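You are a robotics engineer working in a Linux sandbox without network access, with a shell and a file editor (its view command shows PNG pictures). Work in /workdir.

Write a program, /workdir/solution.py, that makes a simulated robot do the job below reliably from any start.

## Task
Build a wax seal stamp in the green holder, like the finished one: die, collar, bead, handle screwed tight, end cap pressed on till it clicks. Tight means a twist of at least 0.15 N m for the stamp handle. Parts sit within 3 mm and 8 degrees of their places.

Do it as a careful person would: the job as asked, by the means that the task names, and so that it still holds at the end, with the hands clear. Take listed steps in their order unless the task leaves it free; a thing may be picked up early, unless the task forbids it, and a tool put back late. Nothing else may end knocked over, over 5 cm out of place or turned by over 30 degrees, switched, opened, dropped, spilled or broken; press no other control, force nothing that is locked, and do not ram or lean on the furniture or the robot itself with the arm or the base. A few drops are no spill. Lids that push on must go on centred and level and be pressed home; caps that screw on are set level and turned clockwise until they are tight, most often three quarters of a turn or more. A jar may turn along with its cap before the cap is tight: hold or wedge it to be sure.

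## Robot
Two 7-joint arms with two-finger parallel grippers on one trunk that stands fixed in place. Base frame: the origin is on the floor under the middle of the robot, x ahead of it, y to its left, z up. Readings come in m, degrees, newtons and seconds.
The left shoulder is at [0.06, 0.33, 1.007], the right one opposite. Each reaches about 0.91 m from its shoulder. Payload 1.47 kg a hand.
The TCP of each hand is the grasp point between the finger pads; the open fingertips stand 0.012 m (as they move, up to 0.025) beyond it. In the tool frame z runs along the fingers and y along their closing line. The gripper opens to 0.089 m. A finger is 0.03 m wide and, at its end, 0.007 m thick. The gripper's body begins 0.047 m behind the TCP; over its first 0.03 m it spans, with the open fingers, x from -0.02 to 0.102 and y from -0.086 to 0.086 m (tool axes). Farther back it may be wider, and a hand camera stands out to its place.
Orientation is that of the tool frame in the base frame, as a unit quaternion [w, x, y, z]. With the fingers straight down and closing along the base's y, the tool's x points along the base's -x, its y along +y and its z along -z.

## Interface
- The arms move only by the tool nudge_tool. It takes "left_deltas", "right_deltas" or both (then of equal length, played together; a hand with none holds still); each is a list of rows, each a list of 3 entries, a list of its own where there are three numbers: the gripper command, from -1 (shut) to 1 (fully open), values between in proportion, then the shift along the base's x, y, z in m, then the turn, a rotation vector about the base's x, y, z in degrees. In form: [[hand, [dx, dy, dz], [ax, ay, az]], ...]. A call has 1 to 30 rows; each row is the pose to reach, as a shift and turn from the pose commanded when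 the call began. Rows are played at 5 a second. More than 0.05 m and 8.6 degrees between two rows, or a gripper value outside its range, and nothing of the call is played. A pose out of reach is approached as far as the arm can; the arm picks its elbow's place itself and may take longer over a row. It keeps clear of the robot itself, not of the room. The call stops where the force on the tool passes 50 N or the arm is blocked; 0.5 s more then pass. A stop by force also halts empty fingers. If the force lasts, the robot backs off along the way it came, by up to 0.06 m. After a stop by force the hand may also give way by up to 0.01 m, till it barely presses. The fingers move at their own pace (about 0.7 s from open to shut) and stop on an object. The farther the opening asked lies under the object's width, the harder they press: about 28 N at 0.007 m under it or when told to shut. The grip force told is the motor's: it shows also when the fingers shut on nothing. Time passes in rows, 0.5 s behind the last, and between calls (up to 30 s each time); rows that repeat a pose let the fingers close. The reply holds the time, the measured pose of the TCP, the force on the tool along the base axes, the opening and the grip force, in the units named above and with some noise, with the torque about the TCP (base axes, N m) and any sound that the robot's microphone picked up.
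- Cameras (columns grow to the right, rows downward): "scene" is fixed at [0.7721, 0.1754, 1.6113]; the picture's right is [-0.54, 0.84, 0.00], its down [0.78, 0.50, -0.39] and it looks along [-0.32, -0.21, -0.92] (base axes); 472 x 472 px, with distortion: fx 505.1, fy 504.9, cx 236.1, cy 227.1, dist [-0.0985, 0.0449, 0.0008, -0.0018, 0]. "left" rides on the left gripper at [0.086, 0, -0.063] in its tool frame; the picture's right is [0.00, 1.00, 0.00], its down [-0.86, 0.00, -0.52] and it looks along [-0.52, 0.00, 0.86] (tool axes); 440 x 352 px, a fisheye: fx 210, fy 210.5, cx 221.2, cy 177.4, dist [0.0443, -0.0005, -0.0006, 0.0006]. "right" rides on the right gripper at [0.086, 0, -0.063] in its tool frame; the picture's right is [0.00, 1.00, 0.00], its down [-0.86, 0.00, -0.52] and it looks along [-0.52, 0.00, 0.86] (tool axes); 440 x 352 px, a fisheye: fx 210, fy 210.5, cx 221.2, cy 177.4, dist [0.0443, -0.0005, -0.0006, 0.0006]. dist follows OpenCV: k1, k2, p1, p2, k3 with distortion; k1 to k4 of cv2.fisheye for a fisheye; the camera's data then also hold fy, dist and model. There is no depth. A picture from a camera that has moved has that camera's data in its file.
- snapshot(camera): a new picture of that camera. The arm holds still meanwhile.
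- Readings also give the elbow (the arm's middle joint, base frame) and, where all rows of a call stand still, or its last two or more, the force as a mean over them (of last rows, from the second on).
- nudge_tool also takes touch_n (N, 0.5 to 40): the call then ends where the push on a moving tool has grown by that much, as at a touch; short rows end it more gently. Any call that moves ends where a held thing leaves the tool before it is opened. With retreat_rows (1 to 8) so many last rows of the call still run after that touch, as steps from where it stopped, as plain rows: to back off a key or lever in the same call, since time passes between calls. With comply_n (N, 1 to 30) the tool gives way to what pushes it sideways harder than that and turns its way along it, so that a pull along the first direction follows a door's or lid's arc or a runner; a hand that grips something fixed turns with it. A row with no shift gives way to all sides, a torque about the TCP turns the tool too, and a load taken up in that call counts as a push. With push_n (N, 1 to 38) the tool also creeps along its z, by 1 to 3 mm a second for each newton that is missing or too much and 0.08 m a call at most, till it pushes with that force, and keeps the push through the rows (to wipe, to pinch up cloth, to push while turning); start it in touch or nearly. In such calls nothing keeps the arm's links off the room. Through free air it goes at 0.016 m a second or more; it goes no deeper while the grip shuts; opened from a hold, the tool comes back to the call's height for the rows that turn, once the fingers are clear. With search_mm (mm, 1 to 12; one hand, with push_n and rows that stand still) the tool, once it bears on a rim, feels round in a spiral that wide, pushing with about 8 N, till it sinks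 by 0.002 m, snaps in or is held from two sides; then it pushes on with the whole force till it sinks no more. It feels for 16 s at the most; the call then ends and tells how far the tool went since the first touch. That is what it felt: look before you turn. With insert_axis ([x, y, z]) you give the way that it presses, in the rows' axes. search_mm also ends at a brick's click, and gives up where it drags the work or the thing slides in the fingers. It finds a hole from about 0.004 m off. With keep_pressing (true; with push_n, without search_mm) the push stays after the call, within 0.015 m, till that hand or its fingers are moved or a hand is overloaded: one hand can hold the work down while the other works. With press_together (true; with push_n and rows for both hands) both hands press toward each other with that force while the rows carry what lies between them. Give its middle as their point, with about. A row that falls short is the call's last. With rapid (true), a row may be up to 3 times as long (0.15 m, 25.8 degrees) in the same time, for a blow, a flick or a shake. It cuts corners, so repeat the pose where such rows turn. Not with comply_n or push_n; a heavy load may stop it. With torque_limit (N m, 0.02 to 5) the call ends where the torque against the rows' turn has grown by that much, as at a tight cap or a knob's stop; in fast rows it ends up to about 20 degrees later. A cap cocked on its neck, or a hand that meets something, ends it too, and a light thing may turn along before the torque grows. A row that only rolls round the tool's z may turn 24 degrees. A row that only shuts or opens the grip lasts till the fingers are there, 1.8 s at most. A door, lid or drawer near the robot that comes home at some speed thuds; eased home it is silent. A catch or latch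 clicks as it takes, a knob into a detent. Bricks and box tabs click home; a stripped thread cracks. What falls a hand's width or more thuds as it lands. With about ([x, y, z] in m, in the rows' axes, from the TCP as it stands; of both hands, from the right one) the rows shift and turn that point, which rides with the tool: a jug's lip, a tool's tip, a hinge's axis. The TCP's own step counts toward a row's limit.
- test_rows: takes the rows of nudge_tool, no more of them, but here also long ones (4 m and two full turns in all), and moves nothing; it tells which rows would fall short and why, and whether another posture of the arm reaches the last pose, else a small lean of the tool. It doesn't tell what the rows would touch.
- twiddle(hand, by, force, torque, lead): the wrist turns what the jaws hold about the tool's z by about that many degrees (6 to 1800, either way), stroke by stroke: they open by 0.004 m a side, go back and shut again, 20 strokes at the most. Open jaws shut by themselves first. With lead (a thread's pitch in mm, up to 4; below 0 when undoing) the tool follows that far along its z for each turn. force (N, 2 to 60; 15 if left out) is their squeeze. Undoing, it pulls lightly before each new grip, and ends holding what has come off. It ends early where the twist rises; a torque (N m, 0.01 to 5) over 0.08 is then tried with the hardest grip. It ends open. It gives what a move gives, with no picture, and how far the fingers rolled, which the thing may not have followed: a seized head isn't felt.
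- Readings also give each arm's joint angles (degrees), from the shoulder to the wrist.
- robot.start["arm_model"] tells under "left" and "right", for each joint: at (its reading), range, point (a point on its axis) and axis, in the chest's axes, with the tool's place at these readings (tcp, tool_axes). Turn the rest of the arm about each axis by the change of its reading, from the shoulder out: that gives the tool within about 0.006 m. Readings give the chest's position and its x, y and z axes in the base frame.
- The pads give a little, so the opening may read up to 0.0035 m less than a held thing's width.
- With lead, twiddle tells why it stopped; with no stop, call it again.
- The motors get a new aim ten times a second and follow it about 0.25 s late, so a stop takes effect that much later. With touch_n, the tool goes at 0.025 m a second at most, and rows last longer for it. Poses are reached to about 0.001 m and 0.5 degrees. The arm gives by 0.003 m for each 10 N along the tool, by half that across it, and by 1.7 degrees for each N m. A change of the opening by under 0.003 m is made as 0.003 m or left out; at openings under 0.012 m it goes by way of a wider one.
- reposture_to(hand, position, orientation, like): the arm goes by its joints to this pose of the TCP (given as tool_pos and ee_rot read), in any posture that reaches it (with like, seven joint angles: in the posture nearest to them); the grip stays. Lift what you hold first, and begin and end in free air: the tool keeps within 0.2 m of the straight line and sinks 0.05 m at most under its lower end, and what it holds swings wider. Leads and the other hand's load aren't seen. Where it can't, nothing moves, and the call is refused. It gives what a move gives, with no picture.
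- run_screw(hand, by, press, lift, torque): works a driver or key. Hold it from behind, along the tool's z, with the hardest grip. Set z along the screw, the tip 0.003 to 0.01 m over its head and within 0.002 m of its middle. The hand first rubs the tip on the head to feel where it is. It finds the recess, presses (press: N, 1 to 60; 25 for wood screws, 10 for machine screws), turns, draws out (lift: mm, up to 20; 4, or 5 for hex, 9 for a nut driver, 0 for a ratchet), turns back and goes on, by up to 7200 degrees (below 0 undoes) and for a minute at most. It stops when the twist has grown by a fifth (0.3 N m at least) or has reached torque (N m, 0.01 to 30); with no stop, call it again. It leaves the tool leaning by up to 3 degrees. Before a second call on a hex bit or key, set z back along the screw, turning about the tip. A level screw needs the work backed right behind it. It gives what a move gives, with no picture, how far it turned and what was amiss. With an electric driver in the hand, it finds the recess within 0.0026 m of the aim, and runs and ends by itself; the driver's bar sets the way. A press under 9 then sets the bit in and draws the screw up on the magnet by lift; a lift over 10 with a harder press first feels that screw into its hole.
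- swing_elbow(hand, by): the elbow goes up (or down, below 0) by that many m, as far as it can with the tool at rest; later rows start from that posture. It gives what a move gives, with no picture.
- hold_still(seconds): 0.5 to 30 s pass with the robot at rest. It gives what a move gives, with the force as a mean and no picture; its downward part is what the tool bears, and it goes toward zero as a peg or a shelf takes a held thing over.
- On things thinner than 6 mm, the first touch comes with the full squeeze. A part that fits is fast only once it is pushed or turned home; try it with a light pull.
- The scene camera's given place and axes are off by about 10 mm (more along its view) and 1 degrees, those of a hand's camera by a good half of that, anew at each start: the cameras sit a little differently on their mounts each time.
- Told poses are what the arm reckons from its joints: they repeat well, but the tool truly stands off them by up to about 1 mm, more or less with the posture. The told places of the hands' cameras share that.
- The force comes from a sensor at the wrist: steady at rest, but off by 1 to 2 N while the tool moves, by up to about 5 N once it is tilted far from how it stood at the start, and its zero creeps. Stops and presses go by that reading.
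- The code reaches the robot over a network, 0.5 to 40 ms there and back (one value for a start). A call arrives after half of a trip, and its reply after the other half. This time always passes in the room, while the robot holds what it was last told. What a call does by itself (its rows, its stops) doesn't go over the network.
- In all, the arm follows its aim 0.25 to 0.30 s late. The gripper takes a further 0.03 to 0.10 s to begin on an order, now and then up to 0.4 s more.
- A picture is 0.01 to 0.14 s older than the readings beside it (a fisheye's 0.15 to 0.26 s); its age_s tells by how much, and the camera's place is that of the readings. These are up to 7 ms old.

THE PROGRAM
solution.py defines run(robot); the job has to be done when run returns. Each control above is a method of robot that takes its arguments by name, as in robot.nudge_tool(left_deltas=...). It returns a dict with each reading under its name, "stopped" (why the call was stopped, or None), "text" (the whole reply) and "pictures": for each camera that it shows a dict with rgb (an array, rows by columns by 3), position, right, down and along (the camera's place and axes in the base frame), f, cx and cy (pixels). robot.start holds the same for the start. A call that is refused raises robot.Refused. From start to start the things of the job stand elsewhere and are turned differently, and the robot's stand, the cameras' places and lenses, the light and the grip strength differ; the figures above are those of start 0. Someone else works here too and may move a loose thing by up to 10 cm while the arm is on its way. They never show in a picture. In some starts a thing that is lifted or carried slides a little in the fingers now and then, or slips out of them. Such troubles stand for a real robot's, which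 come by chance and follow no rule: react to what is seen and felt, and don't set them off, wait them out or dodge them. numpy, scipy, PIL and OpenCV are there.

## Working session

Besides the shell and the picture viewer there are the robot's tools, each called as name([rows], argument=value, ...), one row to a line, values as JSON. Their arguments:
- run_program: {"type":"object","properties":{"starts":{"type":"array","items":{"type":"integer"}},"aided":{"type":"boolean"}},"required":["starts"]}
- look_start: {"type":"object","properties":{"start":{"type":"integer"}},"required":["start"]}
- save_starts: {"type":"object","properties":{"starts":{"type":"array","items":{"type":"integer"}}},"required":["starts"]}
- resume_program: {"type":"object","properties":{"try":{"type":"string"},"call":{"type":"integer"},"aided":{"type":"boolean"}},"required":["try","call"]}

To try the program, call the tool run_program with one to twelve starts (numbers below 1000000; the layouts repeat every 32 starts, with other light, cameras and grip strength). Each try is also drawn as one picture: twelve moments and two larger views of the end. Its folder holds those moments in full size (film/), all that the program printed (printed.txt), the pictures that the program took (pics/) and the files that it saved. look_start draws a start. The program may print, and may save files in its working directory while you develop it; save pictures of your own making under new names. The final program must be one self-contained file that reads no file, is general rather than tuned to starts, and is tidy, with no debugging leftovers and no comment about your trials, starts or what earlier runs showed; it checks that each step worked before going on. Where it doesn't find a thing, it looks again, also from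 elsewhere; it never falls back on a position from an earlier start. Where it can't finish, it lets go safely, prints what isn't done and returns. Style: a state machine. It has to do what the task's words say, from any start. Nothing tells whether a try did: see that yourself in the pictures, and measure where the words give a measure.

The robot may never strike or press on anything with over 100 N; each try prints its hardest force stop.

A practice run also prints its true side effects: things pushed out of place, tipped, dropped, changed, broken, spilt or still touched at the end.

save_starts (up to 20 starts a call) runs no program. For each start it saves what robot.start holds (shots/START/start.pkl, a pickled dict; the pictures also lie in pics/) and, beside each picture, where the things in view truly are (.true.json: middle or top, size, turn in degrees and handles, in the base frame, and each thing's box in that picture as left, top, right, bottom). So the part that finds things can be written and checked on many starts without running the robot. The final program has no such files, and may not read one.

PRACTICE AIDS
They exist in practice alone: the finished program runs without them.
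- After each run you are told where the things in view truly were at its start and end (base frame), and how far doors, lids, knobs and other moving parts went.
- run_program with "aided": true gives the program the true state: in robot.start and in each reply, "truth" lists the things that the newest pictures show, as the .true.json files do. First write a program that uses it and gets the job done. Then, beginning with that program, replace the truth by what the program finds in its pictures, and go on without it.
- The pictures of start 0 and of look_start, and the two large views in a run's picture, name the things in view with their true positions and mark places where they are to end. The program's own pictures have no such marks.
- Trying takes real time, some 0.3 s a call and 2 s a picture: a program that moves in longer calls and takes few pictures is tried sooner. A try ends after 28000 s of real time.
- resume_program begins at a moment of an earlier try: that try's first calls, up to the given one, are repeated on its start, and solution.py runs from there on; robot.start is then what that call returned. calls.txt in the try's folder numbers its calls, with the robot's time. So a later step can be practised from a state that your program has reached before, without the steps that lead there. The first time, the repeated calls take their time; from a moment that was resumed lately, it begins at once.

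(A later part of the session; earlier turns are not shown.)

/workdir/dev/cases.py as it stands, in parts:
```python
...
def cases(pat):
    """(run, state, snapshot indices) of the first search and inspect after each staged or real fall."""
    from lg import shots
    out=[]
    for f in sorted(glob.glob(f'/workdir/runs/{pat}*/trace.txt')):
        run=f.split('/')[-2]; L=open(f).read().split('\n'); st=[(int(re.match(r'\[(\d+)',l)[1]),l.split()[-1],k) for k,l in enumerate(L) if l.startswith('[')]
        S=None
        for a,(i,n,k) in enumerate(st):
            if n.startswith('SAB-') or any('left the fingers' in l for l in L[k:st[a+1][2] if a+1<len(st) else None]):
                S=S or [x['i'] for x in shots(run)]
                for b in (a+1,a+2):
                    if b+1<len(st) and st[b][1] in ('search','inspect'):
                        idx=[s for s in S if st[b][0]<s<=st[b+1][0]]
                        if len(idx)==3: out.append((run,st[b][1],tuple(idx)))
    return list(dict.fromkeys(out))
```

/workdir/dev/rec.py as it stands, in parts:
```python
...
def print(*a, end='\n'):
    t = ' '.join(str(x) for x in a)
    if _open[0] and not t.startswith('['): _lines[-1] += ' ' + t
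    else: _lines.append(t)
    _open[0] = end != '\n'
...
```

```bash
cd /workdir; for f in runs/0[234]*/trace.txt; do awk -v f=$f '/ stand /{p=$0; n=1; next} n&&/set_down/{n=2; next} n==2&&/true-believed/{print f, p, "|", $0; n=0}' $f; done | sed 's/runs\///; s/\/trace.txt//; s/  */ /g' | cut -c1-170; sed -n 1,60p src/b_shapes.py
```

```text
021_start12 handle left stand [-93. -30. 0.] 0 False [-25. 52. 0.] [0.57 0.09] | pic 175 true-believed [-1.8 1.1 2. ] tilt 0 yaw 150.0
021_start12 handle right stand [45. 40. 0.] 0 False [130. -42. 0.] [0.55 0.09] | pic 211 true-believed [ 0.2 -0.3 -1.8] tilt 0 yaw -116.0
021_start13 handle right stand [ 93. -25. 0.] 0 False [34. 57. 0.] [0.55 0. ] | pic 97 true-believed [-1.5 -1. 2.4] tilt 0 yaw -150.0
021_start16 handle right stand [ 84. -30. 0.] 0 False [33. 52. 0.] [0.62 0.04] | pic 96 true-believed [ 1.6 -0.4 3.4] tilt 0 yaw -169.0
021_start17 handle right stand [101. 35. 0.] 0 False [129. -47. 0.] [0.54 0.08] | pic 77 true-believed [0.5 1.6 0.3] tilt 0 yaw 127.0
021_start20 handle left stand [ 7. -20. 0.] 0 False [-14. 62. 0.] [0.62 0.2 ] | pic 123 true-believed [-0.8 0.6 3. ] tilt 0 yaw 167.0
021_start25 handle right stand [72. 40. 0.] 0 False [112. -42. -0.] [ 0.67 -0.07] | pic 97 true-believed [-1.2 1.2 -0.7] tilt 0 yaw 122.0
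021_start30 handle left stand [ 39. -30. 0.] 0 False [-26. 52. 0.] [0.59 0.07] | pic 113 true-believed [ 0.3 -0.2 1.9] tilt 0 yaw 129.0
021_start7 handle left stand [-77. -20. 10.] 0 False [-24. 62. 0.] [0.6 0.09] | pic 94 true-believed [-0.3 0.8 -0. ] tilt 0 yaw 112.0
022_start34 die left stand [291. 45. 0.] -11 False [ 44. -30. 0.] [0.64 0.19] | pic 57 true-believed [ 11.3 9.4 -10.8] tilt 0 yaw -132.0
022_start34 handle right stand [-26. -20. 10.] 0 False [25. 62. 0.] [ 0.58 -0.08] | pic 194 true-believed [-1.4 -1.2 0.7] tilt 0 yaw 170.0
022_start36 handle right stand [ -9. -30. 0.] 0 False [29. 52. 0.] [ 0.57 -0.05] | pic 237 true-believed [-0. -1.9 1.9] tilt 0 yaw -177.0
022_start38 handle right stand [-11. -25. 0.] 0 False [27. 57. 0.] [ 0.6 -0.05] | pic 183 true-believed [-2.4 -0.7 2.9] tilt 0 yaw -155.0
022_start38 handle right stand [89. 40. 0.] 0 False [-63. -42. 0.] [ 0.62 -0.05] | pic 240 true-believed [-1.4 -0.8 -0.8] tilt 0 yaw -87.0
023_start41 handle left stand [281. 40. 0.] 0 False [ 61. -42. 0.] [0.64 0.02] | pic 163 true-believed [ 0.3 2.3 -0.5] tilt 0 yaw 62.0
023_start43 handle right stand [-89. -25. -10.] 0 False [11. 57. 0.] [ 0.67 -0.21] | pic 192 true-believed [ 2.7 -1.7 -13.2] tilt 0 yaw -165.0
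024_start40 die left stand [307. 35. 0.] -11 False [ 93. -30. 0.] [0.61 0.08] | pic 150 true-believed [ 0.4 15.5 -8.5] tilt 0 yaw 92.0
024_start40 bead left stand [332. 20. 0.] -11 False [ 62. -30. 0.] [0.64 0.05] | pic 197 true-believed [ 3.9 5.3 -12.5] tilt 0 yaw -79.0
024_start40 handle left stand [ 2. 40. 0.] 0 False [ 62. -42. -0.] [0.64 0.04] | pic 230 true-believed [ 0.2 0.8 -1.1] tilt 0 yaw 73.0
024_start42 die right stand [29. 35. 0.] -11 False [119. -30. 0.] [ 0.57 -0.02] | pic 140 true-believed [ -8.8 16.8 -10.1] tilt 0 yaw 120.0
024_start42 handle right stand [16. 45. 0.] 0 False [-40. -37. 0.] [ 0.62 -0.14] | pic 232 true-believed [0.5 0.3 0.1] tilt 0 yaw -30.0
024_start46 die right stand [24. 35. 0.] -11 False [-59. -30. 0.] [0.67 0. ] | pic 145 true-believed [ 9.8 -17.9 -9.8] tilt 0 yaw 121.0
024_start46 handle left stand [-127. -35. 0.] 0 False [-30. 47. 0.] [0.6 0.02] | pic 204 true-believed [-1.6 -0.1 1.9] tilt 0 yaw 149.0
025_start47 collar left stand [244. 20. 0.] -11 False [ 60. -30. 0.] [0.64 0.01] | pic 88 true-believed [ -4.8 -9.2 -13.7] tilt 0 yaw -131.0
025_start47 handle right stand [54. 35. 0.] 0 False [119. -47. 0.] [0.63 0.01] | pic 135 true-believed [-2.1 1.3 -1.7] tilt 0 yaw 121.0
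025_start51 handle left stand [32. 40. 0.] 0 False [ 62. -42. 0.] [0.66 0.02] | pic 145 true-believed [ 0.6 1.8 -0.7] tilt 0 yaw 74.0
025_start54 handle right stand [20. 40. 0.] 0 False [123. -42. 0.] [0.61 0.04] | pic 111 true-believed [ 0. -0.1 -0. ] tilt 0 yaw 124.0
025_start55 handle left stand [360. 45. 0.] 0 False [ 58. -37. 0.] [ 0.64 -0.01] | pic 128 true-believed [ 0.5 -0.8 -0.2] tilt 0 yaw 38.0
026_start56 handle right stand [73. 35. 0.] 0 False [-71. -47. 0.] [ 0.69 -0.13] | pic 97 true-believed [-0.3 -2. -0.4] tilt 0 yaw -66.0
026_start56 cap left stand [-26. 0. 0.] -6 False [-25. 52. 0.] [0.57 0.09] | pic 181 true-believed [-7.2 1.5 -6.7] tilt 0 yaw 102.0
026_start58 handle right stand [-67. -30. 10.] 0 False [-10. 52. 0.] [ 0.64 -0.11] | pic 78 true-believed [ 2.7 0.2 -0.2] tilt 0 yaw 172.0
026_start58 cap left stand [340. 20. 0.] -11 False [ 30. -30. 0.] [0.6 0.04] | pic 142 true-believed [ 9.3 6.1 -13.1] tilt 0 yaw -51.0
026_start59 handle right stand [98. 35. 0.] 0 False [124. -47. 0.] [0.61 0.06] | pic 117 true-believed [-0.2 -0.9 -0.2] tilt 0 yaw 101.0
026_start59 cap left stand [329. 20. 0.] -11 False [ 63. -30. 0.] [0.62 0.06] | pic 174 true-believed [ 5.9 8.2 -13.6] tilt 0 yaw 142.0
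026_start60 handle right stand [42. 45. 0.] 0 False [ -8. -37. 0.] [ 0.57 -0.13] | pic 83 true-believed [ 2. 1.1 -0.2] tilt 0 yaw -7.0
026_start60 cap right stand [346. 20. 0.] -11 False [ 75. -30. 0.] [ 0.66 -0.15] | pic 141 true-believed [ 4.1 7.1 -13.4] tilt 0 yaw -33.0
026_start61 handle left stand [ 27. -35. 0.] 0 False [-26. 47. 0.] [0.59 0.07] | pic 122 true-believed [ 5.5 1.6 -1.9] tilt 0 yaw 152.0
026_start61 cap left stand [329. 20. 0.] -11 False [ 34. -30. 0.] [0.61 0.08] | pic 184 true-believed [ 6.3 0.9 -7.7] tilt 0 yaw 69.0
029_start100 handle right stand [-44. -25. 0.] 0 False [29. 57. 0.] [ 0.57 -0.05] | pic 78 true-believed [ 0.8 -0.9 1.8] tilt 0 yaw -149.0
029_start101 handle right stand [126. -25. -10.] 0 False [19. 57. 0.] [ 0.64 -0.14] | pic 87 true-believed [ 0.3 -1.4 1.7] tilt 0 yaw -152.0
029_start102 handle right stand [-11. -25. 0.] 0 False [27. 57. 0.] [ 0.6 -0.05] | pic 82 true-believed [-0.4 0.7 2.5] tilt 0 yaw -152.0
029_start103 handle left stand [-78. -25. 10.] 0 False [-24. 57. 0.] [0.6 0.09] | pic 97 true-believed [1.1 2.4 0.5] tilt 0 yaw 112.0
029_start63 handle left stand [308. 40. 0.] 0 False [-88. -42. 0.] [0.56 0.05] | pic 107 true-believed [ 0.7 -0.8 -0.4] tilt 0 yaw -86.0
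029_start914 handle right stand [57. 45. 0.] 0 False [107. -37. 0.] [ 0.65 -0.14] | pic 79 true-believed [-0.5 -0.4 0.1] tilt 0 yaw 110.0
029_start916 handle left stand [ 7. -20. -10.] 0 False [-13. 62. 0.] [0.64 0.2 ] | pic 84 true-believed [-1.9 1. 1.5] tilt 0 yaw 175.0
029_start933 handle right stand [126. -25. -10.] 0 False [18. 57. 0.] [ 0.64 -0.14] | pic 86 true-believed [ 0.7 -0.8 1.7] tilt 0 yaw -151.0
030_start104 die right stand [359. 35. 0.] -11 False [-51. -30. 0.] [ 0.67 -0.26] | pic 73 true-believed [-15.8 19.6 -23.7] tilt 104 yaw 128.0
030_start104 die right stand [308. 35. -10.] -11 False [-51. -30. 0.] [ 0.67 -0.26] | pic 90 true-believed [ 10.4 -12.2 -8.1] tilt 0 yaw -66.0
030_start104 handle left stand [ 4. 40. 0.] 0 False [ 62. -42. 0.] [0.64 0.04] | pic 170 true-believed [ 1. 1.6 -0.4] tilt 0 yaw 73.0
030_start105 handle left stand [281. 40. 0.] 0 False [ 61. -42. 0.] [0.64 0.02] | pic 104 true-believed [ 1.5 2.1 -0.1] tilt 0 yaw 62.0
030_start106 handle right stand [344. 35. 0.] 0 False [110. -47. -0.] [ 0.61 -0.12] | pic 98 true-believed [ 0.4 0.1 -1.2] tilt 0 yaw 130.0
030_start107 handle right stand [-89. -25. -10.] 0 False [11. 57. 0.] [ 0.67 -0.21] | pic 80 true-believed [ 0. -1.6 1.1] tilt 0 yaw -158.0
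030_start108 handle left stand [-93. -30. 0.] 0 False [-25. 52. 0.] [0.57 0.09] | pic 99 true-believed [-0.2 1.5 2. ] tilt 0 yaw 153.0
030_start109 handle right stand [ 94. -25. 0.] 0 False [36. 57. 0.] [0.55 0.02] | pic 103 true-believed [-2.2 -0.7 2.8] tilt 0 yaw -147.0
030_start110 handle left stand [-127. -35. 0.] 0 False [-30. 47. 0.] [0.6 0.02] | pic 97 true-believed [-2.1 -0.6 1.8] tilt 0 yaw 153.0
030_start111 handle right stand [54. 35. 0.] 0 False [119. -47. 0.] [0.63 0.01] | pic 124 true-believed [ 0.3 -0.2 -0.4] tilt 0 yaw 123.0
030_start112 handle right stand [ 83. -30. 0.] 0 False [34. 52. 0.] [0.64 0.06] | pic 101 true-believed [ 0.2 -0.8 2.4] tilt 0 yaw -170.0
030_start113 handle left stand [-79. -20. 0.] 0 False [-29. 62. 0.] [0.53 0.07] | pic 104 true-believed [-2.6 1. 1.7] tilt 0 yaw 154.0
030_start114 handle right stand [57. 45. 0.] 0 False [107. -37. -0.] [ 0.65 -0.14] | pic 125 true-believed [-0.4 1.5 -1.3] tilt 0 yaw 105.0
030_start115 handle left stand [33. 40. 0.] 0 False [ 62. -42. 0.] [0.66 0.02] | pic 101 true-believed [ 0.4 1.5 -0.2] tilt 0 yaw 42.0
031_start116 handle left stand [ 7. -25. -10.] 0 False [-13. 57. 0.] [0.64 0.2 ] | pic 84 true-believed [-0.7 -0.5 1.3] tilt 0 yaw 179.0
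031_start117 handle left stand [286. 40. 0.] 0 False [ 86. -42. 0.] [ 0.69 -0.08] | pic 102 true-believed [ 0.1 0.1 -1. ] tilt 0 yaw 96.0
031_start118 handle right stand [20. 40. 0.] 0 False [123. -42. 0.] [0.61 0.04] | pic 80 true-believed [ 0. 1.7 -0.9] tilt 0 yaw 119.0
031_start119 handle left stand [354. 35. 0.] 0 False [-152. -47. 0.] [ 0.62 -0.03] | pic 103 true-believed [-26.8 -88.6 -14.6] tilt 81 yaw -178.0
031_start119 handle right stand [71. 45. 0.] 0 False [117. -37. 0.] [ 0.61 -0.03] | pic 140 true-believed [-1. 0.8 -0.7] tilt 0 yaw -83.0
031_start120 handle right stand [73. 35. 0.] 0 False [-71. -47. 0.] [ 0.69 -0.13] | pic 78 true-believed [ 0.7 -0.3 -0.6] tilt 0 yaw -73.0
031_start121 handle right stand [72. 40. 0.] 0 False [112. -42. 0.] [ 0.67 -0.07] | pic 119 true-believed [-0.4 1.6 -0.9] tilt 0 yaw 123.0
031_start122 handle right stand [-67. -30. 10.] 0 False [-10. 52. 0.] [ 0.64 -0.11] | pic 77 true-believed [-0.1 0.9 0. ] tilt 0 yaw 170.0
031_start123 handle right stand [98. 35. 0.] 0 False [124. -47. 0.] [0.61 0.06] | pic 100 true-believed [-0.5 0.6 -1.3] tilt 0 yaw 105.0
031_start124 handle right stand [42. 45. 0.] 0 False [ -8. -37. 0.] [ 0.57 -0.13] | pic 134 true-believed [ 2.2 -0.7 -0. ] tilt 0 yaw -7.0
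031_start125 handle left stand [ 27. -35. 0.] 0 False [-26. 47. 0.] [0.59 0.07] | pic 84 true-believed [-1.2 0.9 0.6] tilt 0 yaw 152.0
031_start126 handle left stand [ 38. -30. 0.] 0 False [-26. 52. 0.] [0.59 0.07] | pic 99 true-believed [ 1.6 -0.4 2.7] tilt 0 yaw 133.0
031_start127 handle left stand [308. 40. 0.] 0 False [-88. -42. 0.] [0.56 0.05] | pic 79 true-believed [ 1.2 -0.2 -0.3] tilt 0 yaw -88.0
032_start129 handle right stand [-11. -25. 0.] 0 False [15. 57. 0.] [ 0.6 -0.19] | pic 123 true-believed [ 0.5 -1.2 1.1] tilt 0 yaw 173.0
033_start128 handle left stand [284. 40. 0.] 0 False [-124. -42. -0.] [ 0.61 -0.05] | pic 86 true-believed [-61.2 -55.1 -14.9] tilt 81 yaw -72.0
033_start128 handle left stand [-145. -35. 0.] 0 False [-34. 47. 0.] [ 0.61 -0.03] | pic 125 true-believed [-2.2 -0.6 2.1] tilt 0 yaw -12.0
033_start130 handle right stand [-59. -35. 0.] 0 False [27. 47. 0.] [ 0.59 -0.07] | pic 86 true-believed [-6.2 7.9 1.8] tilt 0 yaw -159.0
033_start131 handle left stand [ 40. -35. 0.] 0 False [-9. 47. 0.] [0.6 0.25] | pic 94 true-believed [0.7 1.2 1.5] tilt 0 yaw 166.0
033_start160 handle left stand [284. 40. 0.] 0 False [-124. -42. -0.] [ 0.61 -0.05] | pic 94 true-believed [ 0.2 -0.8 1.4] tilt 0 yaw -126.0
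033_start161 handle right stand [-17. -25. 0.] 0 False [15. 57. 0.] [ 0.6 -0.19] | pic 105 true-believed [0.9 0.8 0.7] tilt 0 yaw -148.0
033_start162 handle right stand [-36. -35. 10.] 0 False [27. 47. 0.] [ 0.58 -0.07] | pic 99 true-believed [-19.3 -8.5 -8.3] tilt 81 yaw -172.0
033_start162 handle right stand [76. 40. 0.] 0 False [117. -42. 0.] [ 0.59 -0.05] | pic 116 true-believed [-0.7 1.3 -0.6] tilt 0 yaw -84.0
033_start163 handle left stand [ 40. -35. 0.] 0 False [-9. 47. 0.] [0.6 0.25] | pic 98 true-believed [-0.1 2.1 0.6] tilt 0 yaw 169.0
033_start164 collar right stand [51. 0. 0.] 11 False [41. 52. 0.] [0.56 0.11] | pic 82 true-believed [ -5.1 -6.6 -18.8] tilt 0 yaw -27.0
033_start164 handle right stand [-43. -25. 0.] 0 False [29. 57. 0.] [ 0.57 -0.05] | pic 131 true-believed [-0.8 -0.7 2.3] tilt 0 yaw -161.0
033_start165 handle right stand [126. -25. -10.] 0 False [18. 57. 0.] [ 0.64 -0.14] | pic 87 true-believed [-1.7 -1.6 1. ] tilt 0 yaw -150.0
033_start166 handle right stand [-12. -25. 0.] 0 False [27. 57. 0.] [ 0.6 -0.05] | pic 84 true-believed [-1.4 1.1 1.6] tilt 0 yaw -155.0
033_start167 handle left stand [-77. -25. 10.] 0 False [-24. 57. 0.] [0.6 0.09] | pic 97 true-believed [-0.1 1.1 0.9] tilt 0 yaw 112.0
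033_start168 handle left stand [ 4. 40. 0.] 0 False [ 62. -42. 0.] [0.64 0.04] | pic 81 true-believed [-0.2 0. -0.5] tilt 0 yaw 74.0
035_start194 handle right stand [-64. -35. 0.] 0 False [27. 47. 0.] [ 0.59 -0.07] | pic 101 true-believed [-1. -0.2 -0.7] tilt 0 yaw -155.0
035_start195 handle left stand [ 40. -35. 0.] 0 False [-9. 47. 0.] [0.6 0.25] | pic 95 true-believed [ 0.9 -1.2 0.5] tilt 0 yaw 171.0
035_start196 handle right stand [-44. -30. 0.] 0 False [29. 52. 0.] [ 0.57 -0.05] | pic 93 true-believed [-0.8 -1.2 -2.5] tilt 0 yaw -154.0
036_start192 handle left stand [283. 40. 0.] 0 False [-124. -42. 0.] [ 0.61 -0.05] | pic 85 true-believed [-0.1 -1.2 2.9] tilt 0 yaw -122.0
036_start193 handle right stand [-10. -25. 0.] 0 False [15. 57. 0.] [ 0.6 -0.19] | pic 105 true-believed [-1.2 -1.1 -0.5] tilt 0 yaw 158.0
036_start197 handle right stand [126. -35. -10.] 0 False [19. 47. 0.] [ 0.62 -0.14] | pic 87 true-believed [ 0.2 -0.3 0.4] tilt 0 yaw -152.0
036_start198 handle right stand [-11. -25. 0.] 0 False [27. 57. 0.] [ 0.6 -0.05] | pic 82 true-believed [-2.3 -1. 0.7] tilt 0 yaw -161.0
036_start199 handle left stand [-77. -20. 10.] 0 False [-24. 62. 0.] [0.6 0.09] | pic 97 true-believed [-0.5 1.5 0.4] tilt 0 yaw 112.0
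036_start200 handle left stand [ 3. 40. 0.] 0 False [ 62. -42. 0.] [0.64 0.04] | pic 81 true-believed [ 0.1 2.9 -0.4] tilt 0 yaw 75.0
036_start201 handle left stand [281. 40. 0.] 0 False [ 61. -42. 0.] [0.64 0.02] | pic 82 true-believed [ 2. 1.4 -0.3] tilt 0 yaw 65.0
036_start202 handle right stand [17. 40. 0.] 0 False [110. -42. 0.] [ 0.61 -0.12] | pic 115 true-believed [ 2.2 -9. -2.7] tilt 0 yaw 122.0
036_start203 handle right stand [-89. -25. -10.] 0 False [-20. 57. 0.] [ 0.64 -0.22] | pic 78 true-believed [-2. 0.8 -0.4] tilt 0 yaw 169.0
036_start204 handle left stand [-93. -30. 0.] 0 False [-25. 52. 0.] [0.57 0.09] | pic 79 true-believed [0. 1.2 0.4] tilt 0 yaw 153.0
036_start205 handle right stand [ 93. -25. 0.] 0 False [34. 57. 0.] [0.55 0. ] | pic 89 true-believed [-0.5 -1.3 1.4] tilt 0 yaw -147.0
036_start206 handle right stand [51. 40. 0.] 0 False [122. -42. 0.] [0.61 0.02] | pic 100 true-believed [-0.4 0.5 0.7] tilt 0 yaw 120.0
037_start207 handle right stand [54. 35. 0.] 0 False [119. -47. 0.] [0.63 0.01] | pic 101 true-believed [-1.5 1.6 1.1] tilt 0 yaw 117.0
037_start208 handle right stand [ 84. -30. 0.] 0 False [34. 52. 0.] [0.64 0.06] | pic 102 true-believed [ 0.1 -3.9 -0.4] tilt 0 yaw -172.0
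037_start209 handle left stand [-79. -20. 0.] 0 False [-29. 62. 0.] [0.53 0.07] | pic 81 true-believed [-0.2 1.4 0.2] tilt 0 yaw 150.0
037_start210 handle right stand [58. 45. 0.] 0 False [107. -37. 0.] [ 0.65 -0.14] | pic 78 true-believed [-0.7 1.5 -0.6] tilt 0 yaw 106.0
037_start211 handle left stand [34. 40. 0.] 0 False [ 62. -42. 0.] [0.66 0.02] | pic 101 true-believed [-0.2 -0.4 -1.1] tilt 0 yaw 42.0
037_start212 handle left stand [ 7. -25. -10.] 0 False [-13. 57. 0.] [0.64 0.2 ] | pic 83 true-believed [0.7 1.8 0.2] tilt 0 yaw 176.0
037_start213 handle left stand [285. 40. 0.] 0 False [ 86. -42. -0.] [ 0.69 -0.08] | pic 102 true-believed [ 1.1 -1.6 2.6] tilt 0 yaw 89.0
037_start214 handle right stand [20. 40. 0.] 0 False [123. -42. 0.] [0.61 0.04] | pic 99 true-believed [0.3 1.3 1.9] tilt 0 yaw 125.0
037_start215 handle left stand [354. 35. 0.] 0 False [-152. -47. -0.] [ 0.62 -0.03] | pic 103 true-believed [ 2. -0.1 2.6] tilt 0 yaw -128.0
037_start216 handle right stand [73. 35. 0.] 0 False [-71. -47. 0.] [ 0.69 -0.13] | pic 79 true-believed [ 0.5 -0.4 0.2] tilt 0 yaw -71.0
037_start217 handle right stand [71. 40. 0.] 0 False [112. -42. 0.] [ 0.67 -0.07] | pic 103 true-believed [ 0.2 1.3 -0.2] tilt 0 yaw 125.0
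037_start218 handle right stand [-67. -35. 10.] 0 False [-10. 47. 0.] [ 0.64 -0.11] | pic 80 true-believed [-0.3 3. 0.9] tilt 0 yaw 171.0
039_start225 handle right stand [75. 40. 0.] 0 False [105. -42. 0.] [ 0.61 -0.17] | pic 106 true-believed [-2. -1.8 -2. ] tilt 0 yaw 129.0
040_start0 die left stand [ 17. -20. 0.] 2 False [-12. 52. 0.] [0.59 0.22] | pic 61 true-believed [-9.4 3.3 -9.5] tilt 0 yaw -7.0
040_start0 handle right stand [ 91. -25. 0.] 0 False [27. 57. 0.] [ 0.6 -0.05] | pic 194 true-believed [-2.3 0.3 -0.6] tilt 0 yaw -83.0
040_start0 handle right stand [113. 40. 0.] 0 False [-91. -42. -0.] [ 0.62 -0.04] | pic 238 true-believed [-2.9 0.9 2.5] tilt 0 yaw 65.0
040_start1 handle right stand [-16. -25. 0.] 0 False [15. 57. 0.] [ 0.6 -0.19] | pic 194 true-believed [ 0.6 0.6 -1.4] tilt 0 yaw -147.0
040_start1 handle right stand [69. 35. 10.] 0 False [105. -47. 0.] [ 0.61 -0.17] | pic 234 true-believed [ 1.7 6.7 -2.1] tilt 0 yaw -97.0
040_start1 cap left stand [-26. 0. 0.] -6 False [-30. 52. 0.] [0.61 0.02] | pic 314 true-believed [-7.3 2.9 -6.5] tilt 0 yaw 161.0
040_start2 die left stand [293. 45. 0.] -11 False [ 44. -30. 0.] [0.64 0.19] | pic 63 true-believed [ 10.7 10.8 -11. ] tilt 0 yaw -134.0
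040_start2 handle right stand [-64. -35. 0.] 0 False [25. 47. 0.] [ 0.59 -0.08] | pic 170 true-believed [-0.3 -3. -0.5] tilt 0 yaw -157.0
040_start2 handle right stand [26. 40. 0.] 0 False [117. -42. 0.] [ 0.59 -0.05] | pic 231 true-believed [-2.4 -0.4 -2.1] tilt 0 yaw -133.0
040_start2 cap left stand [21. -5. 0.] -4 False [-14. 52. 0.] [0.69 0.18] | pic 293 true-believed [-4.7 4.4 -7.3] tilt 0 yaw -47.0
040_start3 die left stand [262. 45. 0.] -11 False [ 73. -30. 0.] [0.71 0.16] | pic 64 true-believed [ 3. 14.9 -10.3] tilt 0 yaw -17.0
040_start3 collar left stand [ 75. -15. 0.] -11 False [-17. 12. 0.] [0.71 0.14] | pic 117 true-believed [ 0.8 0.4 -0.8] tilt 0 yaw 69.0
040_start3 handle left stand [ 40. -35. 0.] 0 False [-9. 47. 0.] [0.6 0.25] | pic 184 true-believed [-0.9 0.4 0.4] tilt 0 yaw 169.0
040_start3 handle left stand [ 84. -30. 0.] 0 False [-17. 52. 0.] [0.69 0.14] | pic 224 true-believed [-2.8 1.5 0.4] tilt 0 yaw 44.0
040_start3 cap left stand [350. 20. 0.] 11 False [ 43. -30. 0.] [0.63 0.16] | pic 291 true-believed [-1.8 0.7 -0.1] tilt 90 yaw 73.0
040_start3 cap left stand [343. 20. 0.] -11 False [ 43. -30. 0.] [0.65 0.17] | pic 308 true-believed [ 5.8 9.2 -13.7] tilt 0 yaw 78.0
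040_start5 handle right stand [126. -25. -10.] 0 False [19. 57. 0.] [ 0.62 -0.14] | pic 156 true-believed [ 0.7 -2.3 0.9] tilt 0 yaw -152.0
040_start5 handle right stand [-111. -25. 0.] 0 False [19. 57. 0.] [ 0.62 -0.14] | pic 197 true-believed [ 1.5 -1.2 0. ] tilt 0 yaw -5.0
040_start5 cap left stand [281. 25. 0.] -11 False [ 34. -30. 0.] [0.61 0.08] | pic 257 true-believed [ 7.8 3.5 -13. ] tilt 0 yaw 63.0
041_start6 handle right stand [-12. -25. 0.] 0 False [27. 57. 0.] [ 0.6 -0.05] | pic 81 true-believed [-0.3 0.1 -0.3] tilt 0 yaw -155.0
041_start7 handle left stand [-78. -20. 10.] 0 False [-24. 62. 0.] [0.6 0.09] | pic 112 true-believed [0.2 1.2 0.4] tilt 0 yaw 112.0
041_start7 handle left stand [323. 40. 0.] 0 False [ 83. -42. -0.] [0.73 0.26] | pic 223 true-believed [ 0.6 1.1 -0.4] tilt 0 yaw 156.0
041_start7 handle left stand [331. 45. 0.] 0 False [-83. -37. -0.] [0.6 0.09] | pic 306 true-believed [ 1.3 -1.1 -1.2] tilt 0 yaw 80.0
041_start8 handle left stand [ 4. 40. 0.] 0 False [ 62. -42. 0.] [0.64 0.04] | pic 101 true-believed [ 1.5 1. -0.1] tilt 0 yaw 74.0
041_start8 handle right stand [ 70. 10. -10.] 0 False [122. -37. 0.] [0.63 0.03] | pic 144 true-believed [-0.6 -2.6 -1.3] tilt 0 yaw 158.0
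041_start8 handle right stand [137. -25. 0.] 0 False [15. 57. 0.] [ 0.6 -0.19] | pic 208 true-believed [-0.2 -0.9 -0. ] tilt 0 yaw -55.0
041_start9 handle left stand [281. 40. 0.] 0 False [ 61. -42. 0.] [0.64 0.02] | pic 82 true-believed [ 0.8 0.9 -0.1] tilt 0 yaw 64.0
041_start9 handle left stand [354. 40. 0.] 0 False [ 60. -42. 0.] [0.64 0. ] | pic 144 true-believed [-0. -0.4 -0.4] tilt 0 yaw 130.0
041_start9 handle left stand [291. 40. 0.] 0 False [ 60. -42. 0.] [0.64 0. ] | pic 207 true-believed [ 0.1 -0.5 -0.1] tilt 0 yaw -138.0
042_start10 handle right stand [15. 45. 0.] 0 False [-40. -37. 0.] [ 0.62 -0.14] | pic 145 true-believed [ 1.2 -0.6 -0.3] tilt 0 yaw -30.0
042_start10 handle left stand [-60. 15. -10.] 0 False [-26. 59. 0.] [0.59 0.07] | pic 186 true-believed [ 0.9 0.7 -0. ] tilt 0 yaw 97.0
042_start11 handle right stand [-90. -25. -10.] 0 False [-20. 57. 0.] [ 0.64 -0.22] | pic 125 true-believed [0.8 1.5 0.1] tilt 0 yaw 170.0
042_start11 handle right stand [358. 30. 0.] 0 False [-19. -9. 0.] [ 0.71 -0.2 ] | pic 164 true-believed [ 3.6 5.6 -1.5] tilt 0 yaw 127.0
042_start6 handle right stand [-12. -25. 0.] 0 False [27. 57. 0.] [ 0.6 -0.05] | pic 143 true-believed [-1.5 -0.4 -0.4] tilt 0 yaw -155.0
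042_start6 handle left stand [-114. 0. 10.] 0 False [-15. 40. 0.] [0.63 0.18] | pic 216 true-believed [-0.5 0.8 -0.8] tilt 0 yaw -120.0
042_start7 die left stand [ -7. -15. 0.] 11 False [-7. 52. 0.] [0.69 0.25] | pic 116 true-believed [ 15.7 -2.9 -37.1] tilt 104 yaw -100.0

# ---------------------------------------------------------------- shapes
# An outline is an array with one row per point: place (3), tangent (3), outward normal (3) and
# kind of edge: a crease between two seen faces, a rim against what lies behind, or the mouth of a bore.

CREASE, RIM, BORE = 0, 1, 2


class Block:
    """A square block on the z axis, with or without a square pocket. Sizes in mm."""

    def __init__(self, colour, half, low, high, pocket=0.0):
        self.colour = colour
        self.half = np.array([half, half, (high - low) / 2]) * MM
        self.middle = UP * (high + low) / 2 * MM
        self.pocket = pocket * MM

    def holds(self, points, margin=0.0):
        """Which points lie inside the body."""
        d = np.abs(points - self.middle)
        inside = (d < self.half + margin).all(-1)
        if self.pocket:
            inside &= d[..., :2].max(-1) > self.pocket - margin
        return inside

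    def outline(self, eye):
        """The edges that face the eye."""
        rows, axes, eye = [], np.eye(3), eye - self.middle

        def line(through, along, reach, normal, kind):
            for t in np.linspace(-reach, reach, int(reach / (2 * MM)) + 2):
                rows.append(np.r_[self.middle + through + t * along, along, normal, kind])

        for a in range(3):
            b, c = (a + 1) % 3, (a + 2) % 3
            for sb, sc in ((1, 1), (1, -1), (-1, 1), (-1, -1)):
                sees_b, sees_c = sb * eye[b] > self.half[b], sc * eye[c] > self.half[c]
                normal = sb * axes[b] + sc * axes[c]
                if sees_b or sees_c:
                    line(normal * self.half, axes[a], self.half[a] - 2 * MM, normal, sees_b != sees_c)
        for a, side in ((0, 1), (0, -1), (1, 1), (1, -1)) if self.pocket else ():
            line(side * self.pocket * axes[1 - a] + self.half * UP, axes[a], self.pocket - 2 * MM, UP, CREASE)
        return np.array(rows)

    def surface(self):
        ticks = [np.linspace(-h, h, int(h / (4 * MM)) + 2) for h in self.half]
        return np.stack(np.meshgrid(*ticks), -1).reshape(-1, 3) + self.middle


class Lathe:
    """A turned body on the z axis, from (radius, height) pairs in mm, with or without a bore."""

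    def __init__(self, colour, profile, bore=0.0):
        self.colour = colour
        self.profile = np.array(profile, float) * MM
        self.bore = bore * MM

    def radius(self, height):
        return np.interp(height, self.profile[:, 1], self.profile[:, 0])
```

```bash
cd /workdir; sed -n 60,190p src/b_shapes.py; cat dev/sab.py
```

```text
    def holds(self, points, margin=0.0):
        """Which points lie inside the body."""
        r, z = np.hypot(points[..., 0], points[..., 1]), points[..., 2]
        level = (z > self.profile[0, 1] - margin) & (z < self.profile[-1, 1] + margin)
        return level & (r < self.radius(z) + margin)

    @staticmethod
    def rows(place, angle, tangent, normal, kind):
        """Outline rows from vectors given as (radial, round, up) at each angle."""
        c, s = np.cos(angle), np.sin(angle)
        columns = [k for v in (place, tangent, normal) for k in (v[0] * c - v[1] * s, v[0] * s + v[1] * c, v[2])]
        return np.stack(np.broadcast_arrays(*columns, kind), -1).reshape(-1, 10)

    def outline(self, eye):
        """The rims and creases that face the eye, the two flanks and the mouth of the bore."""
        p = np.vstack([[0, self.profile[0, 1]], self.profile, [0, self.profile[-1, 1]]])
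        step = np.diff(p, axis=0)
        normal = unit(np.c_[step[:, 1], -step[:, 0]])
        away, toward = np.hypot(eye[0], eye[1]), np.arctan2(eye[1], eye[0])
        limit = normal[:, 0] * p[:-1, 0] - normal[:, 1] * (eye[2] - p[:-1, 1])
        angle = np.linspace(0, 2 * np.pi, 40, endpoint=False)
        facing = normal[:, :1] * away * np.cos(angle) > limit[:, None]
        parts = []
        for j in range(1, len(step)):
            before, after = normal[j - 1], normal[j]
            if before[0] * after[1] > before[1] * after[0]:
                rim = facing[j - 1] != facing[j]
                keep = rim | (facing[j] & (before @ after < 0.3))
                mean = before + after
                parts.append(self.rows((p[j, 0], 0, p[j, 1]), angle[keep] + toward, (0, 1, 0),
                                       (mean[0], 0, mean[1]), rim[keep]))
        for j in np.flatnonzero(normal[:, 0] * away > np.abs(limit)):
            count = max(1, int(np.linalg.norm(step[j]) / (1.5 * MM)))
            q = p[j] + step[j] * ((np.arange(count) + 0.5) / count)[:, None]
            sides = toward + np.array([[-1], [1]]) * np.arccos(limit[j] / (normal[j, 0] * away))
            parts.append(self.rows((q[:, 0], 0, q[:, 1]), sides, (-normal[j, 1], 0, normal[j, 0]),
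                                   (normal[j, 0], 0, normal[j, 1]), RIM))
        for height, side in ((p[0, 1], -1), (p[-1, 1], 1)) if self.bore else ():
            if side * (eye[2] - height) > 0:
                parts.append(self.rows((self.bore, 0, height), angle, (0, 1, 0), (-1, 0, 0), BORE))
        return np.vstack(parts)

    def surface(self):
        low, high = self.profile[[0, -1], 1]
        z = np.linspace(low, high, int((high - low) / (5 * MM)) + 2)[:, None]
        angle = np.linspace(0, 2 * np.pi, 12, endpoint=False)
        return self.rows((self.radius(z), 0, z), angle, UP, UP, 0)[:, :3]


SOLIDS = {
    "holder": [Block("green", 42.2, 3, 21), Block("green", 23.3, 21, 26.4, pocket=13.3)],
    "die": [Block("polished", 12.1, 0, 12.6), Lathe("polished", [(3.7, 12.6), (3.7, 47.7), (2.8, 48.7)])],
    "collar": [Lathe("steel", [(10.5, 0), (10.5, 1.8), (9.4, 2.9), (9.4, 9.2), (10.5, 10.3), (10.5, 12.1)], 3.9)],
    "bead": [Lathe("blue", [(8, 0), (11, 1.7), (12.3, 4.2), (12.8, 6.8), (12.5, 9.2), (11.3, 11.4), (8, 13.1)], 3.9)],
    "handle": [Lathe("brown", [(10.4, 0), (10.4, 4.4), (9.6, 5.4), (9.6, 11.2), (10.7, 12.7), (10.7, 15), (7.8, 17),
                               (7.6, 19.5), (8.5, 26.3), (10.3, 30.2), (13.2, 34), (15.4, 37.5), (15.8, 42),
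                               (15.6, 49), (14.9, 52)]),
               Lathe("brown", [(5.5, 52), (5.5, 58)])],
    "cap": [Lathe("brass", [(13.1, 0), (13.1, 8.8), (11.9, 10.4)])],
}
ORDER = ["die", "collar", "bead", "handle", "cap"]
# The height of each part's foot above the table in the finished stamp.
SEAT = {"die": 22 * MM, "collar": 34.6 * MM, "bead": 46.8 * MM, "handle": 60 * MM, "cap": 112 * MM}


class Thing:
    """A rigid thing and where it is: a single part, or a stamp that is stacked from `parts`."""

    def __init__(self, name, where=None, parts=ORDER):
        self.name, self.pose = name, where
        if name in SOLIDS:
            self.solids = [(s, 0.0) for s in SOLIDS[name]]
        else:
            self.solids = [(s, SEAT[part] - SEAT["die"]) for part in parts for s in SOLIDS[part]]
        self.points = np.vstack([s.surface() + UP * z for s, z in self.solids])
        self.height = self.points[:, 2].max()
        self.square = isinstance(self.solids[0][0], Block)

    @property
    def upright(self):
        return self.pose[2, 2] > 0.99

    @property
    def inverted(self):
        return self.pose[2, 2] < -0.99

    @property
    def lying(self):
        return not (self.upright or self.inverted)

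    @property
    def middle(self):
        return apply(self.pose, UP * self.height / 2)

    def holds(self, points, margin=0.0):
        local = apply(inverse(self.pose), points)
        return np.any([s.holds(local - UP * z, margin) for s, z in self.solids], 0)

    def outline(self, eye):
        """The outline in the base frame, and each point's colour."""
        eye = apply(inverse(self.pose), eye)
        parts = [s.outline(eye - UP * z) + np.r_[0, 0, z, np.zeros(7)] for s, z in self.solids]
        colours = np.concatenate([[s.colour] * len(p) for (s, _), p in zip(self.solids, parts)])
        rows = np.vstack(parts)
        rows[:, :9] = (rows[:, :9].reshape(-1, 3) @ self.pose[:3, :3].T).reshape(-1, 9)
        rows[:, :3] += self.pose[:3, 3]
        return rows, colours


def fingertip(opening):
    """How far the fingertips stand beyond the TCP."""
    return np.interp(opening, [0.032, 0.045, 0.06, 0.089], [0.0248, 0.0232, 0.021, 0.012])


def gripper_boxes(opening):
    """Low and high corners of boxes round the hand, in the tool frame; the fingers come first."""
    y, tip = opening / 2 / MM, fingertip(opening) / MM
    sided = [((-16, y, tip - 13), (16, y + 7, tip)), ((-16, y, tip - 45), (16, y + 15, tip - 13)),
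             ((-20, y, -62), (20, y + 30, tip - 38)), ((-20, 0, -75), (20, y + 43, tip - 52))]
    boxes = [box for low, high in sided
             for box in ((low, high), ((low[0], -high[1], low[2]), (high[0], -low[1], high[2])))]
    boxes += [((-22, -55, -80), (22, 55, -47)), ((-38, -55, -190), (38, 55, -70)),
              ((-62, -30, -130), (0, 30, -86)), ((0, -20, -110), (120, 20, -58)),
              ((-120, -120, -320), (120, 120, -190))]
    return np.array(boxes).transpose(1, 0, 2) * MM


# ---- dev only: stage faults to exercise the recoveries
import os
_rng = np.random.default_rng(int.from_bytes(os.urandom(4), 'little'))
_done = set()
def _once(key):
    if key in _done: return False
    _done.add(key); return True
_carry0, _choose0, _press0, _tighten0 = Job.carry, Job.choose, Job.press, Job.tighten
def _carry(self):
    if 'drop' in SAB and self.plan.place is not self.taken and _rng.random() < 0.8 and _once(('drop', self.handled)):
        self.state_name = 'carry'; arm = self.arm
        way = Planner(self, self.part).carry_way(arm, self.plan.grasp, self.hold, arm.commanded, self.above_place(self.plan))
        way = way[:-1:2] + way[-2:]; k = int(_rng.integers(1, len(way)))
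        poses = []; here = arm.commanded
        for T in way: poses += between(here, T, 0.036); here = T
        poses = (poses + [here] * 6)[:30]; k = min(k, len(poses) - 7)
        rows = arm.rows(poses)
        for r in rows[arm.name + '_deltas'][k:k + 3]: r[0] += 0.4
        arm.call('nudge_tool', poses[-1], **rows)
        print('[%d] SAB-drop' % (len(self.robot.log) - 1)); t = self.robot.truth[self.handled]; print('   fell', self.handled, k, len(way), t['centre'], t['tilt'])
        if not self.holding(): return self.dropped()
    if 'lean' in SAB and self.plan.aim == 'mount' and (not TOPPLE or self.handled in TOPPLE) and _once(('lean', self.handled)):
        self.state_name = 'carry'; arm = self.arm
        way = Planner(self, self.part).carry_way(arm, self.plan.grasp, self.hold, arm.commanded, self.above_place(self.plan))
        fine = [P for a, b in zip(way, way[1:]) for P in between(a, b, 0.002)]; back = inverse(self.things['holder'].pose); want = _rng.uniform(0.036, 0.05) if _rng.random() < 0.7 else _rng.uniform(0.02, 0.036)
        k = int(np.argmin([abs(np.abs((back @ P @ self.hold)[:2, 3]).max() - want) for P in fine]))
        arm.follow(fine[:k:12] + [fine[k]], step=0.036); o = arm.opening; h = self.foot; arm.grip(arm.width + 0.008); arm.call('hold_still', seconds=1.0); arm.look()
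        print('[%d] SAB-lean' % (len(self.robot.log) - 1)); t = self.robot.truth[self.handled]; print('   fell', self.handled, 'from %.0f %.0f' % (want * 1e3, h * 1e3), 'to', np.round(apply(back, np.array(t['centre'])) * 1e3), t['tilt'])
        return self.dropped()
    if 'prop' in SAB and self.plan.aim == 'mount' and self.handled in TOPPLE and (_once(('prop', self.handled)) or self.handled == 'die' and _once('prop2')):
        self.state_name = 'carry'; arm = self.arm; P = Planner(self, self.part); H = self.things['holder'].pose; n = self.handled
        for _ in range(600):
            u = euler(_rng.uniform(0, 360))[:, 0]; foot = apply(H, u / np.abs(u).max() * _rng.uniform(*{'die': (0.05, 0.066), 'handle': (0.055, 0.08)}.get(n, (0.046, 0.056))))
            flip = _rng.random() < 0.5; tilt = (1 if flip else -1) * {'die': 55, 'handle': 30}.get(n, 55)
            T = placing_pose(self.hold, foot, bearing(H[:3, 3] - foot) + _rng.uniform(-30, 30) + 180 * flip, tilt + slant(self.hold))
            T = shifted(T, UP * (TABLE + 0.003 + _ * 0.00004 - min(apply(T @ self.hold, self.part.points)[:, 2].min(), lowest(T, *gripper_boxes(self.plan.grasp.width)[:, :4]))))
            if self.table.read(self.table.room, foot[None])[0] > 0.07 and strain(arm, T, self.plan.grasp.opening, P.all) < np.inf and not any(t.holds(apply(T @ self.hold, self.part.points), MM).any() for t in self.others(n)) and arm.slack(shifted(T, UP * 0.1)) > 0.01 and arm.can_follow(arm.route(T)):
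                arm.follow(arm.route(T))
                if not self.holding(): return self.dropped()
                self.let_go(); arm.look()
                print('[%d] SAB-prop' % (len(self.robot.log) - 1)); t = self.robot.truth[n]; print('   fell', n, 'to', np.round(apply(inverse(H), np.array(t['centre'])) * 1e3), t['tilt'])
                self.part.pose = T @ pose(-UP * 0); self.visits.clear()
                return self.missing(n)
    if 'holder' in SAB and self.plan.aim == 'mount' and len(self.built) == SAB_AT and _once('holder'):
        print('[%d] SAB-holder' % (len(self.robot.log) - 1))
        d = euler(_rng.uniform(0, 360))[:, 0] * 0.06
        self.things['holder'].pose = shifted(self.things['holder'].pose, d); self.restack(); self.plan = self.plan._replace(place=self.arm.within_reach(shifted(self.plan.place, d), 0.03))
    return _carry0(self)
def _topple(self, name, turn_by, beside=None):
    self.handled = name; self.state_name = 'survey'; part = self.part; P = Planner(self, part); P.free = P.spots()[:8]
    if beside is None:
        picks = []
        for arm in self.arms:
            for h in HEADINGS:
                g = Grasp(arm.outward(part.middle) + h, -28, 0, 0.0 if name == 'die' else 10 * MM, False, *hold_on(part)); T = g.pose(part)
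                if T is not None: picks.append((P.strain(arm, g, T, P.all), arm, g, inverse(T) @ part.pose))
        picks = sorted((p for p in picks if p[0] < np.inf), key=lambda p: p[0])
    else: picks = P.picks()
    for cost, arm, grasp, hold in picks[:8]:
        if beside is None:
            opts = sorted(P.on_table(arm, grasp, hold, 60 if name == 'cap' else 52), key=lambda o: o[0])
            if turn_by > 100:
                opts = [(c, placing_pose(hold, apply(T @ hold, UP * 0) + UP * 0.05, hand_angles(T)[0], 88)) for c, T in opts]
                opts = [o for o in opts if strain(arm, o[1], grasp.opening, P.all) < np.inf]
        else:
            opts = [(0, placing_pose(hold, self.things[beside].pose[:3, 3] + euler(h)[:, 0] * 0.0275, h)) for h in arm.outward(part.middle) + _rng.permutation(np.arange(-80, 81, 40))]
            opts = [o for o in opts if strain(arm, o[1], grasp.opening, P.all) < np.inf and not any(t.holds(apply(o[1] @ hold, part.points), MM).any() for t in self.others(name))]
        plan = next((Plan(arm, grasp, o[1], 'lay') for o in opts[:3] if self.feasible(P, Plan(arm, grasp, o[1], 'lay'))), None)
        if plan: self.plan = plan; break
    else: print('   no topple', name, len(picks)); return
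    if self.approach() != self.grasp: self.lost.clear(); return
    if self.grasp() != self.carry or _carry0(self) != self.set_down: self.lost.clear(); return
    self.set_down(); self.lost.clear(); self.arm.look(); t = self.robot.truth[name]; print('   toppled', name, t['centre'], t['tilt'], t['yaw'])
    part.pose = shifted(part.pose, np.array(t['centre']) - part.middle)
def _choose(self):
    if 'topple' in SAB and len(self.built) == (4 if TOPPLE == ['cap'] else 0) and _once('topple'):
        for name in TOPPLE: _topple(self, name, 80)
        print('[%d] SAB-toppled' % (len(self.robot.log) - 1))
        self.lost = list(TOPPLE); return self.search
    if 'block' in SAB and _once('block'):
        _topple(self, 'bead', 0, 'collar')
        print('[%d] SAB-blocked' % (len(self.robot.log) - 1))
        return self.survey
    return _choose0(self)
def _press(self):
    if 'press' in SAB and _once('press'):
        print('[%d] SAB-nopress' % (len(self.robot.log) - 1)); return self.release
    return _press0(self)
def _tighten(self):
    if 'bind' in SAB and _once('bind'):
        print('[%d] SAB-bind' % (len(self.robot.log) - 1)); self.turned = 400.0
    return _tighten0(self)
Job.carry, Job.choose, Job.press, Job.tighten = _carry, _choose, _press, _tighten
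SAB_AT = int(_rng.integers(0, 5))
```

```bash
cd /workdir/dev; cat > sd.py <<'E'
import pickle,glob,sys,numpy as np
for f in sorted(glob.glob('/workdir/runs/0[234]*/log.pkl')):
    try: log=pickle.load(open(f,'rb'))
    except Exception as e: continue
    for i,(n,kw,r) in enumerate(log):
        if n=='nudge_tool' and kw.get('touch_n')==2:
            h='left' if 'left_deltas' in kw else 'right'
            rows=kw[h+'_deltas']
            if abs(rows[-1][1][2]+0.021)>0.002: continue
            p=log[i-1][2]
            if h+'_tool_pos' not in p: continue
            dz=(r[h+'_tool_pos'][2]-p[h+'_tool_pos'][2])*1e3
            if dz>-12.5 or not r.get('stopped'): print(f.split('/')[-2],i,r.get('job',{}).get('handled'),'%.1f'%dz,p[h+'_force'],r[h+'_force'],bool(r.get('stopped')))
E
python3 sd.py
```

```text
021_start20 60 None -1.7 [0.2, 0.3, -1.1] [0.3, 0.2, -0.2] True
022_start35 38 None -2.1 [0.1, -0.1, -0.6] [0.1, 0.0, 0.1] True
023_start43 188 None -2.2 [0.1, -0.3, 0.1] [-0.2, -0.1, 0.5] True
025_start51 32 None -5.3 [-0.3, 0.1, -0.3] [0.0, -0.5, 0.7] True
025_start51 123 None 0.0 [-0.3, 0.2, 2.4] [0.6, 0.6, 0.9] True
029_start63 39 None -3.0 [-0.2, 0.0, -0.8] [-0.2, 0.0, 0.1] True
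030_start111 41 None -1.9 [-0.2, 0.0, -1.1] [-0.2, -0.2, -0.1] True
033_start162 95 None -21.2 [-1.3, 0.7, 2.6] [-1.3, 1.2, 2.6] False
035_start196 89 None -12.0 [-0.2, -0.1, 0.1] [0.0, -0.1, 0.1] True
036_start202 110 None -12.1 [0.1, -0.2, 0.0] [0.1, -0.4, 0.7] True
041_start8 138 None -11.4 [0.5, 0.5, -0.3] [-0.1, 0.7, 0.4] True
042_start7 112 None -8.5 [0.6, -0.1, -1.3] [0.8, 0.0, 0.2] True
042_start7 224 None -0.1 [0.3, 0.1, 0.5] [0.6, 0.1, 0.6] True
```

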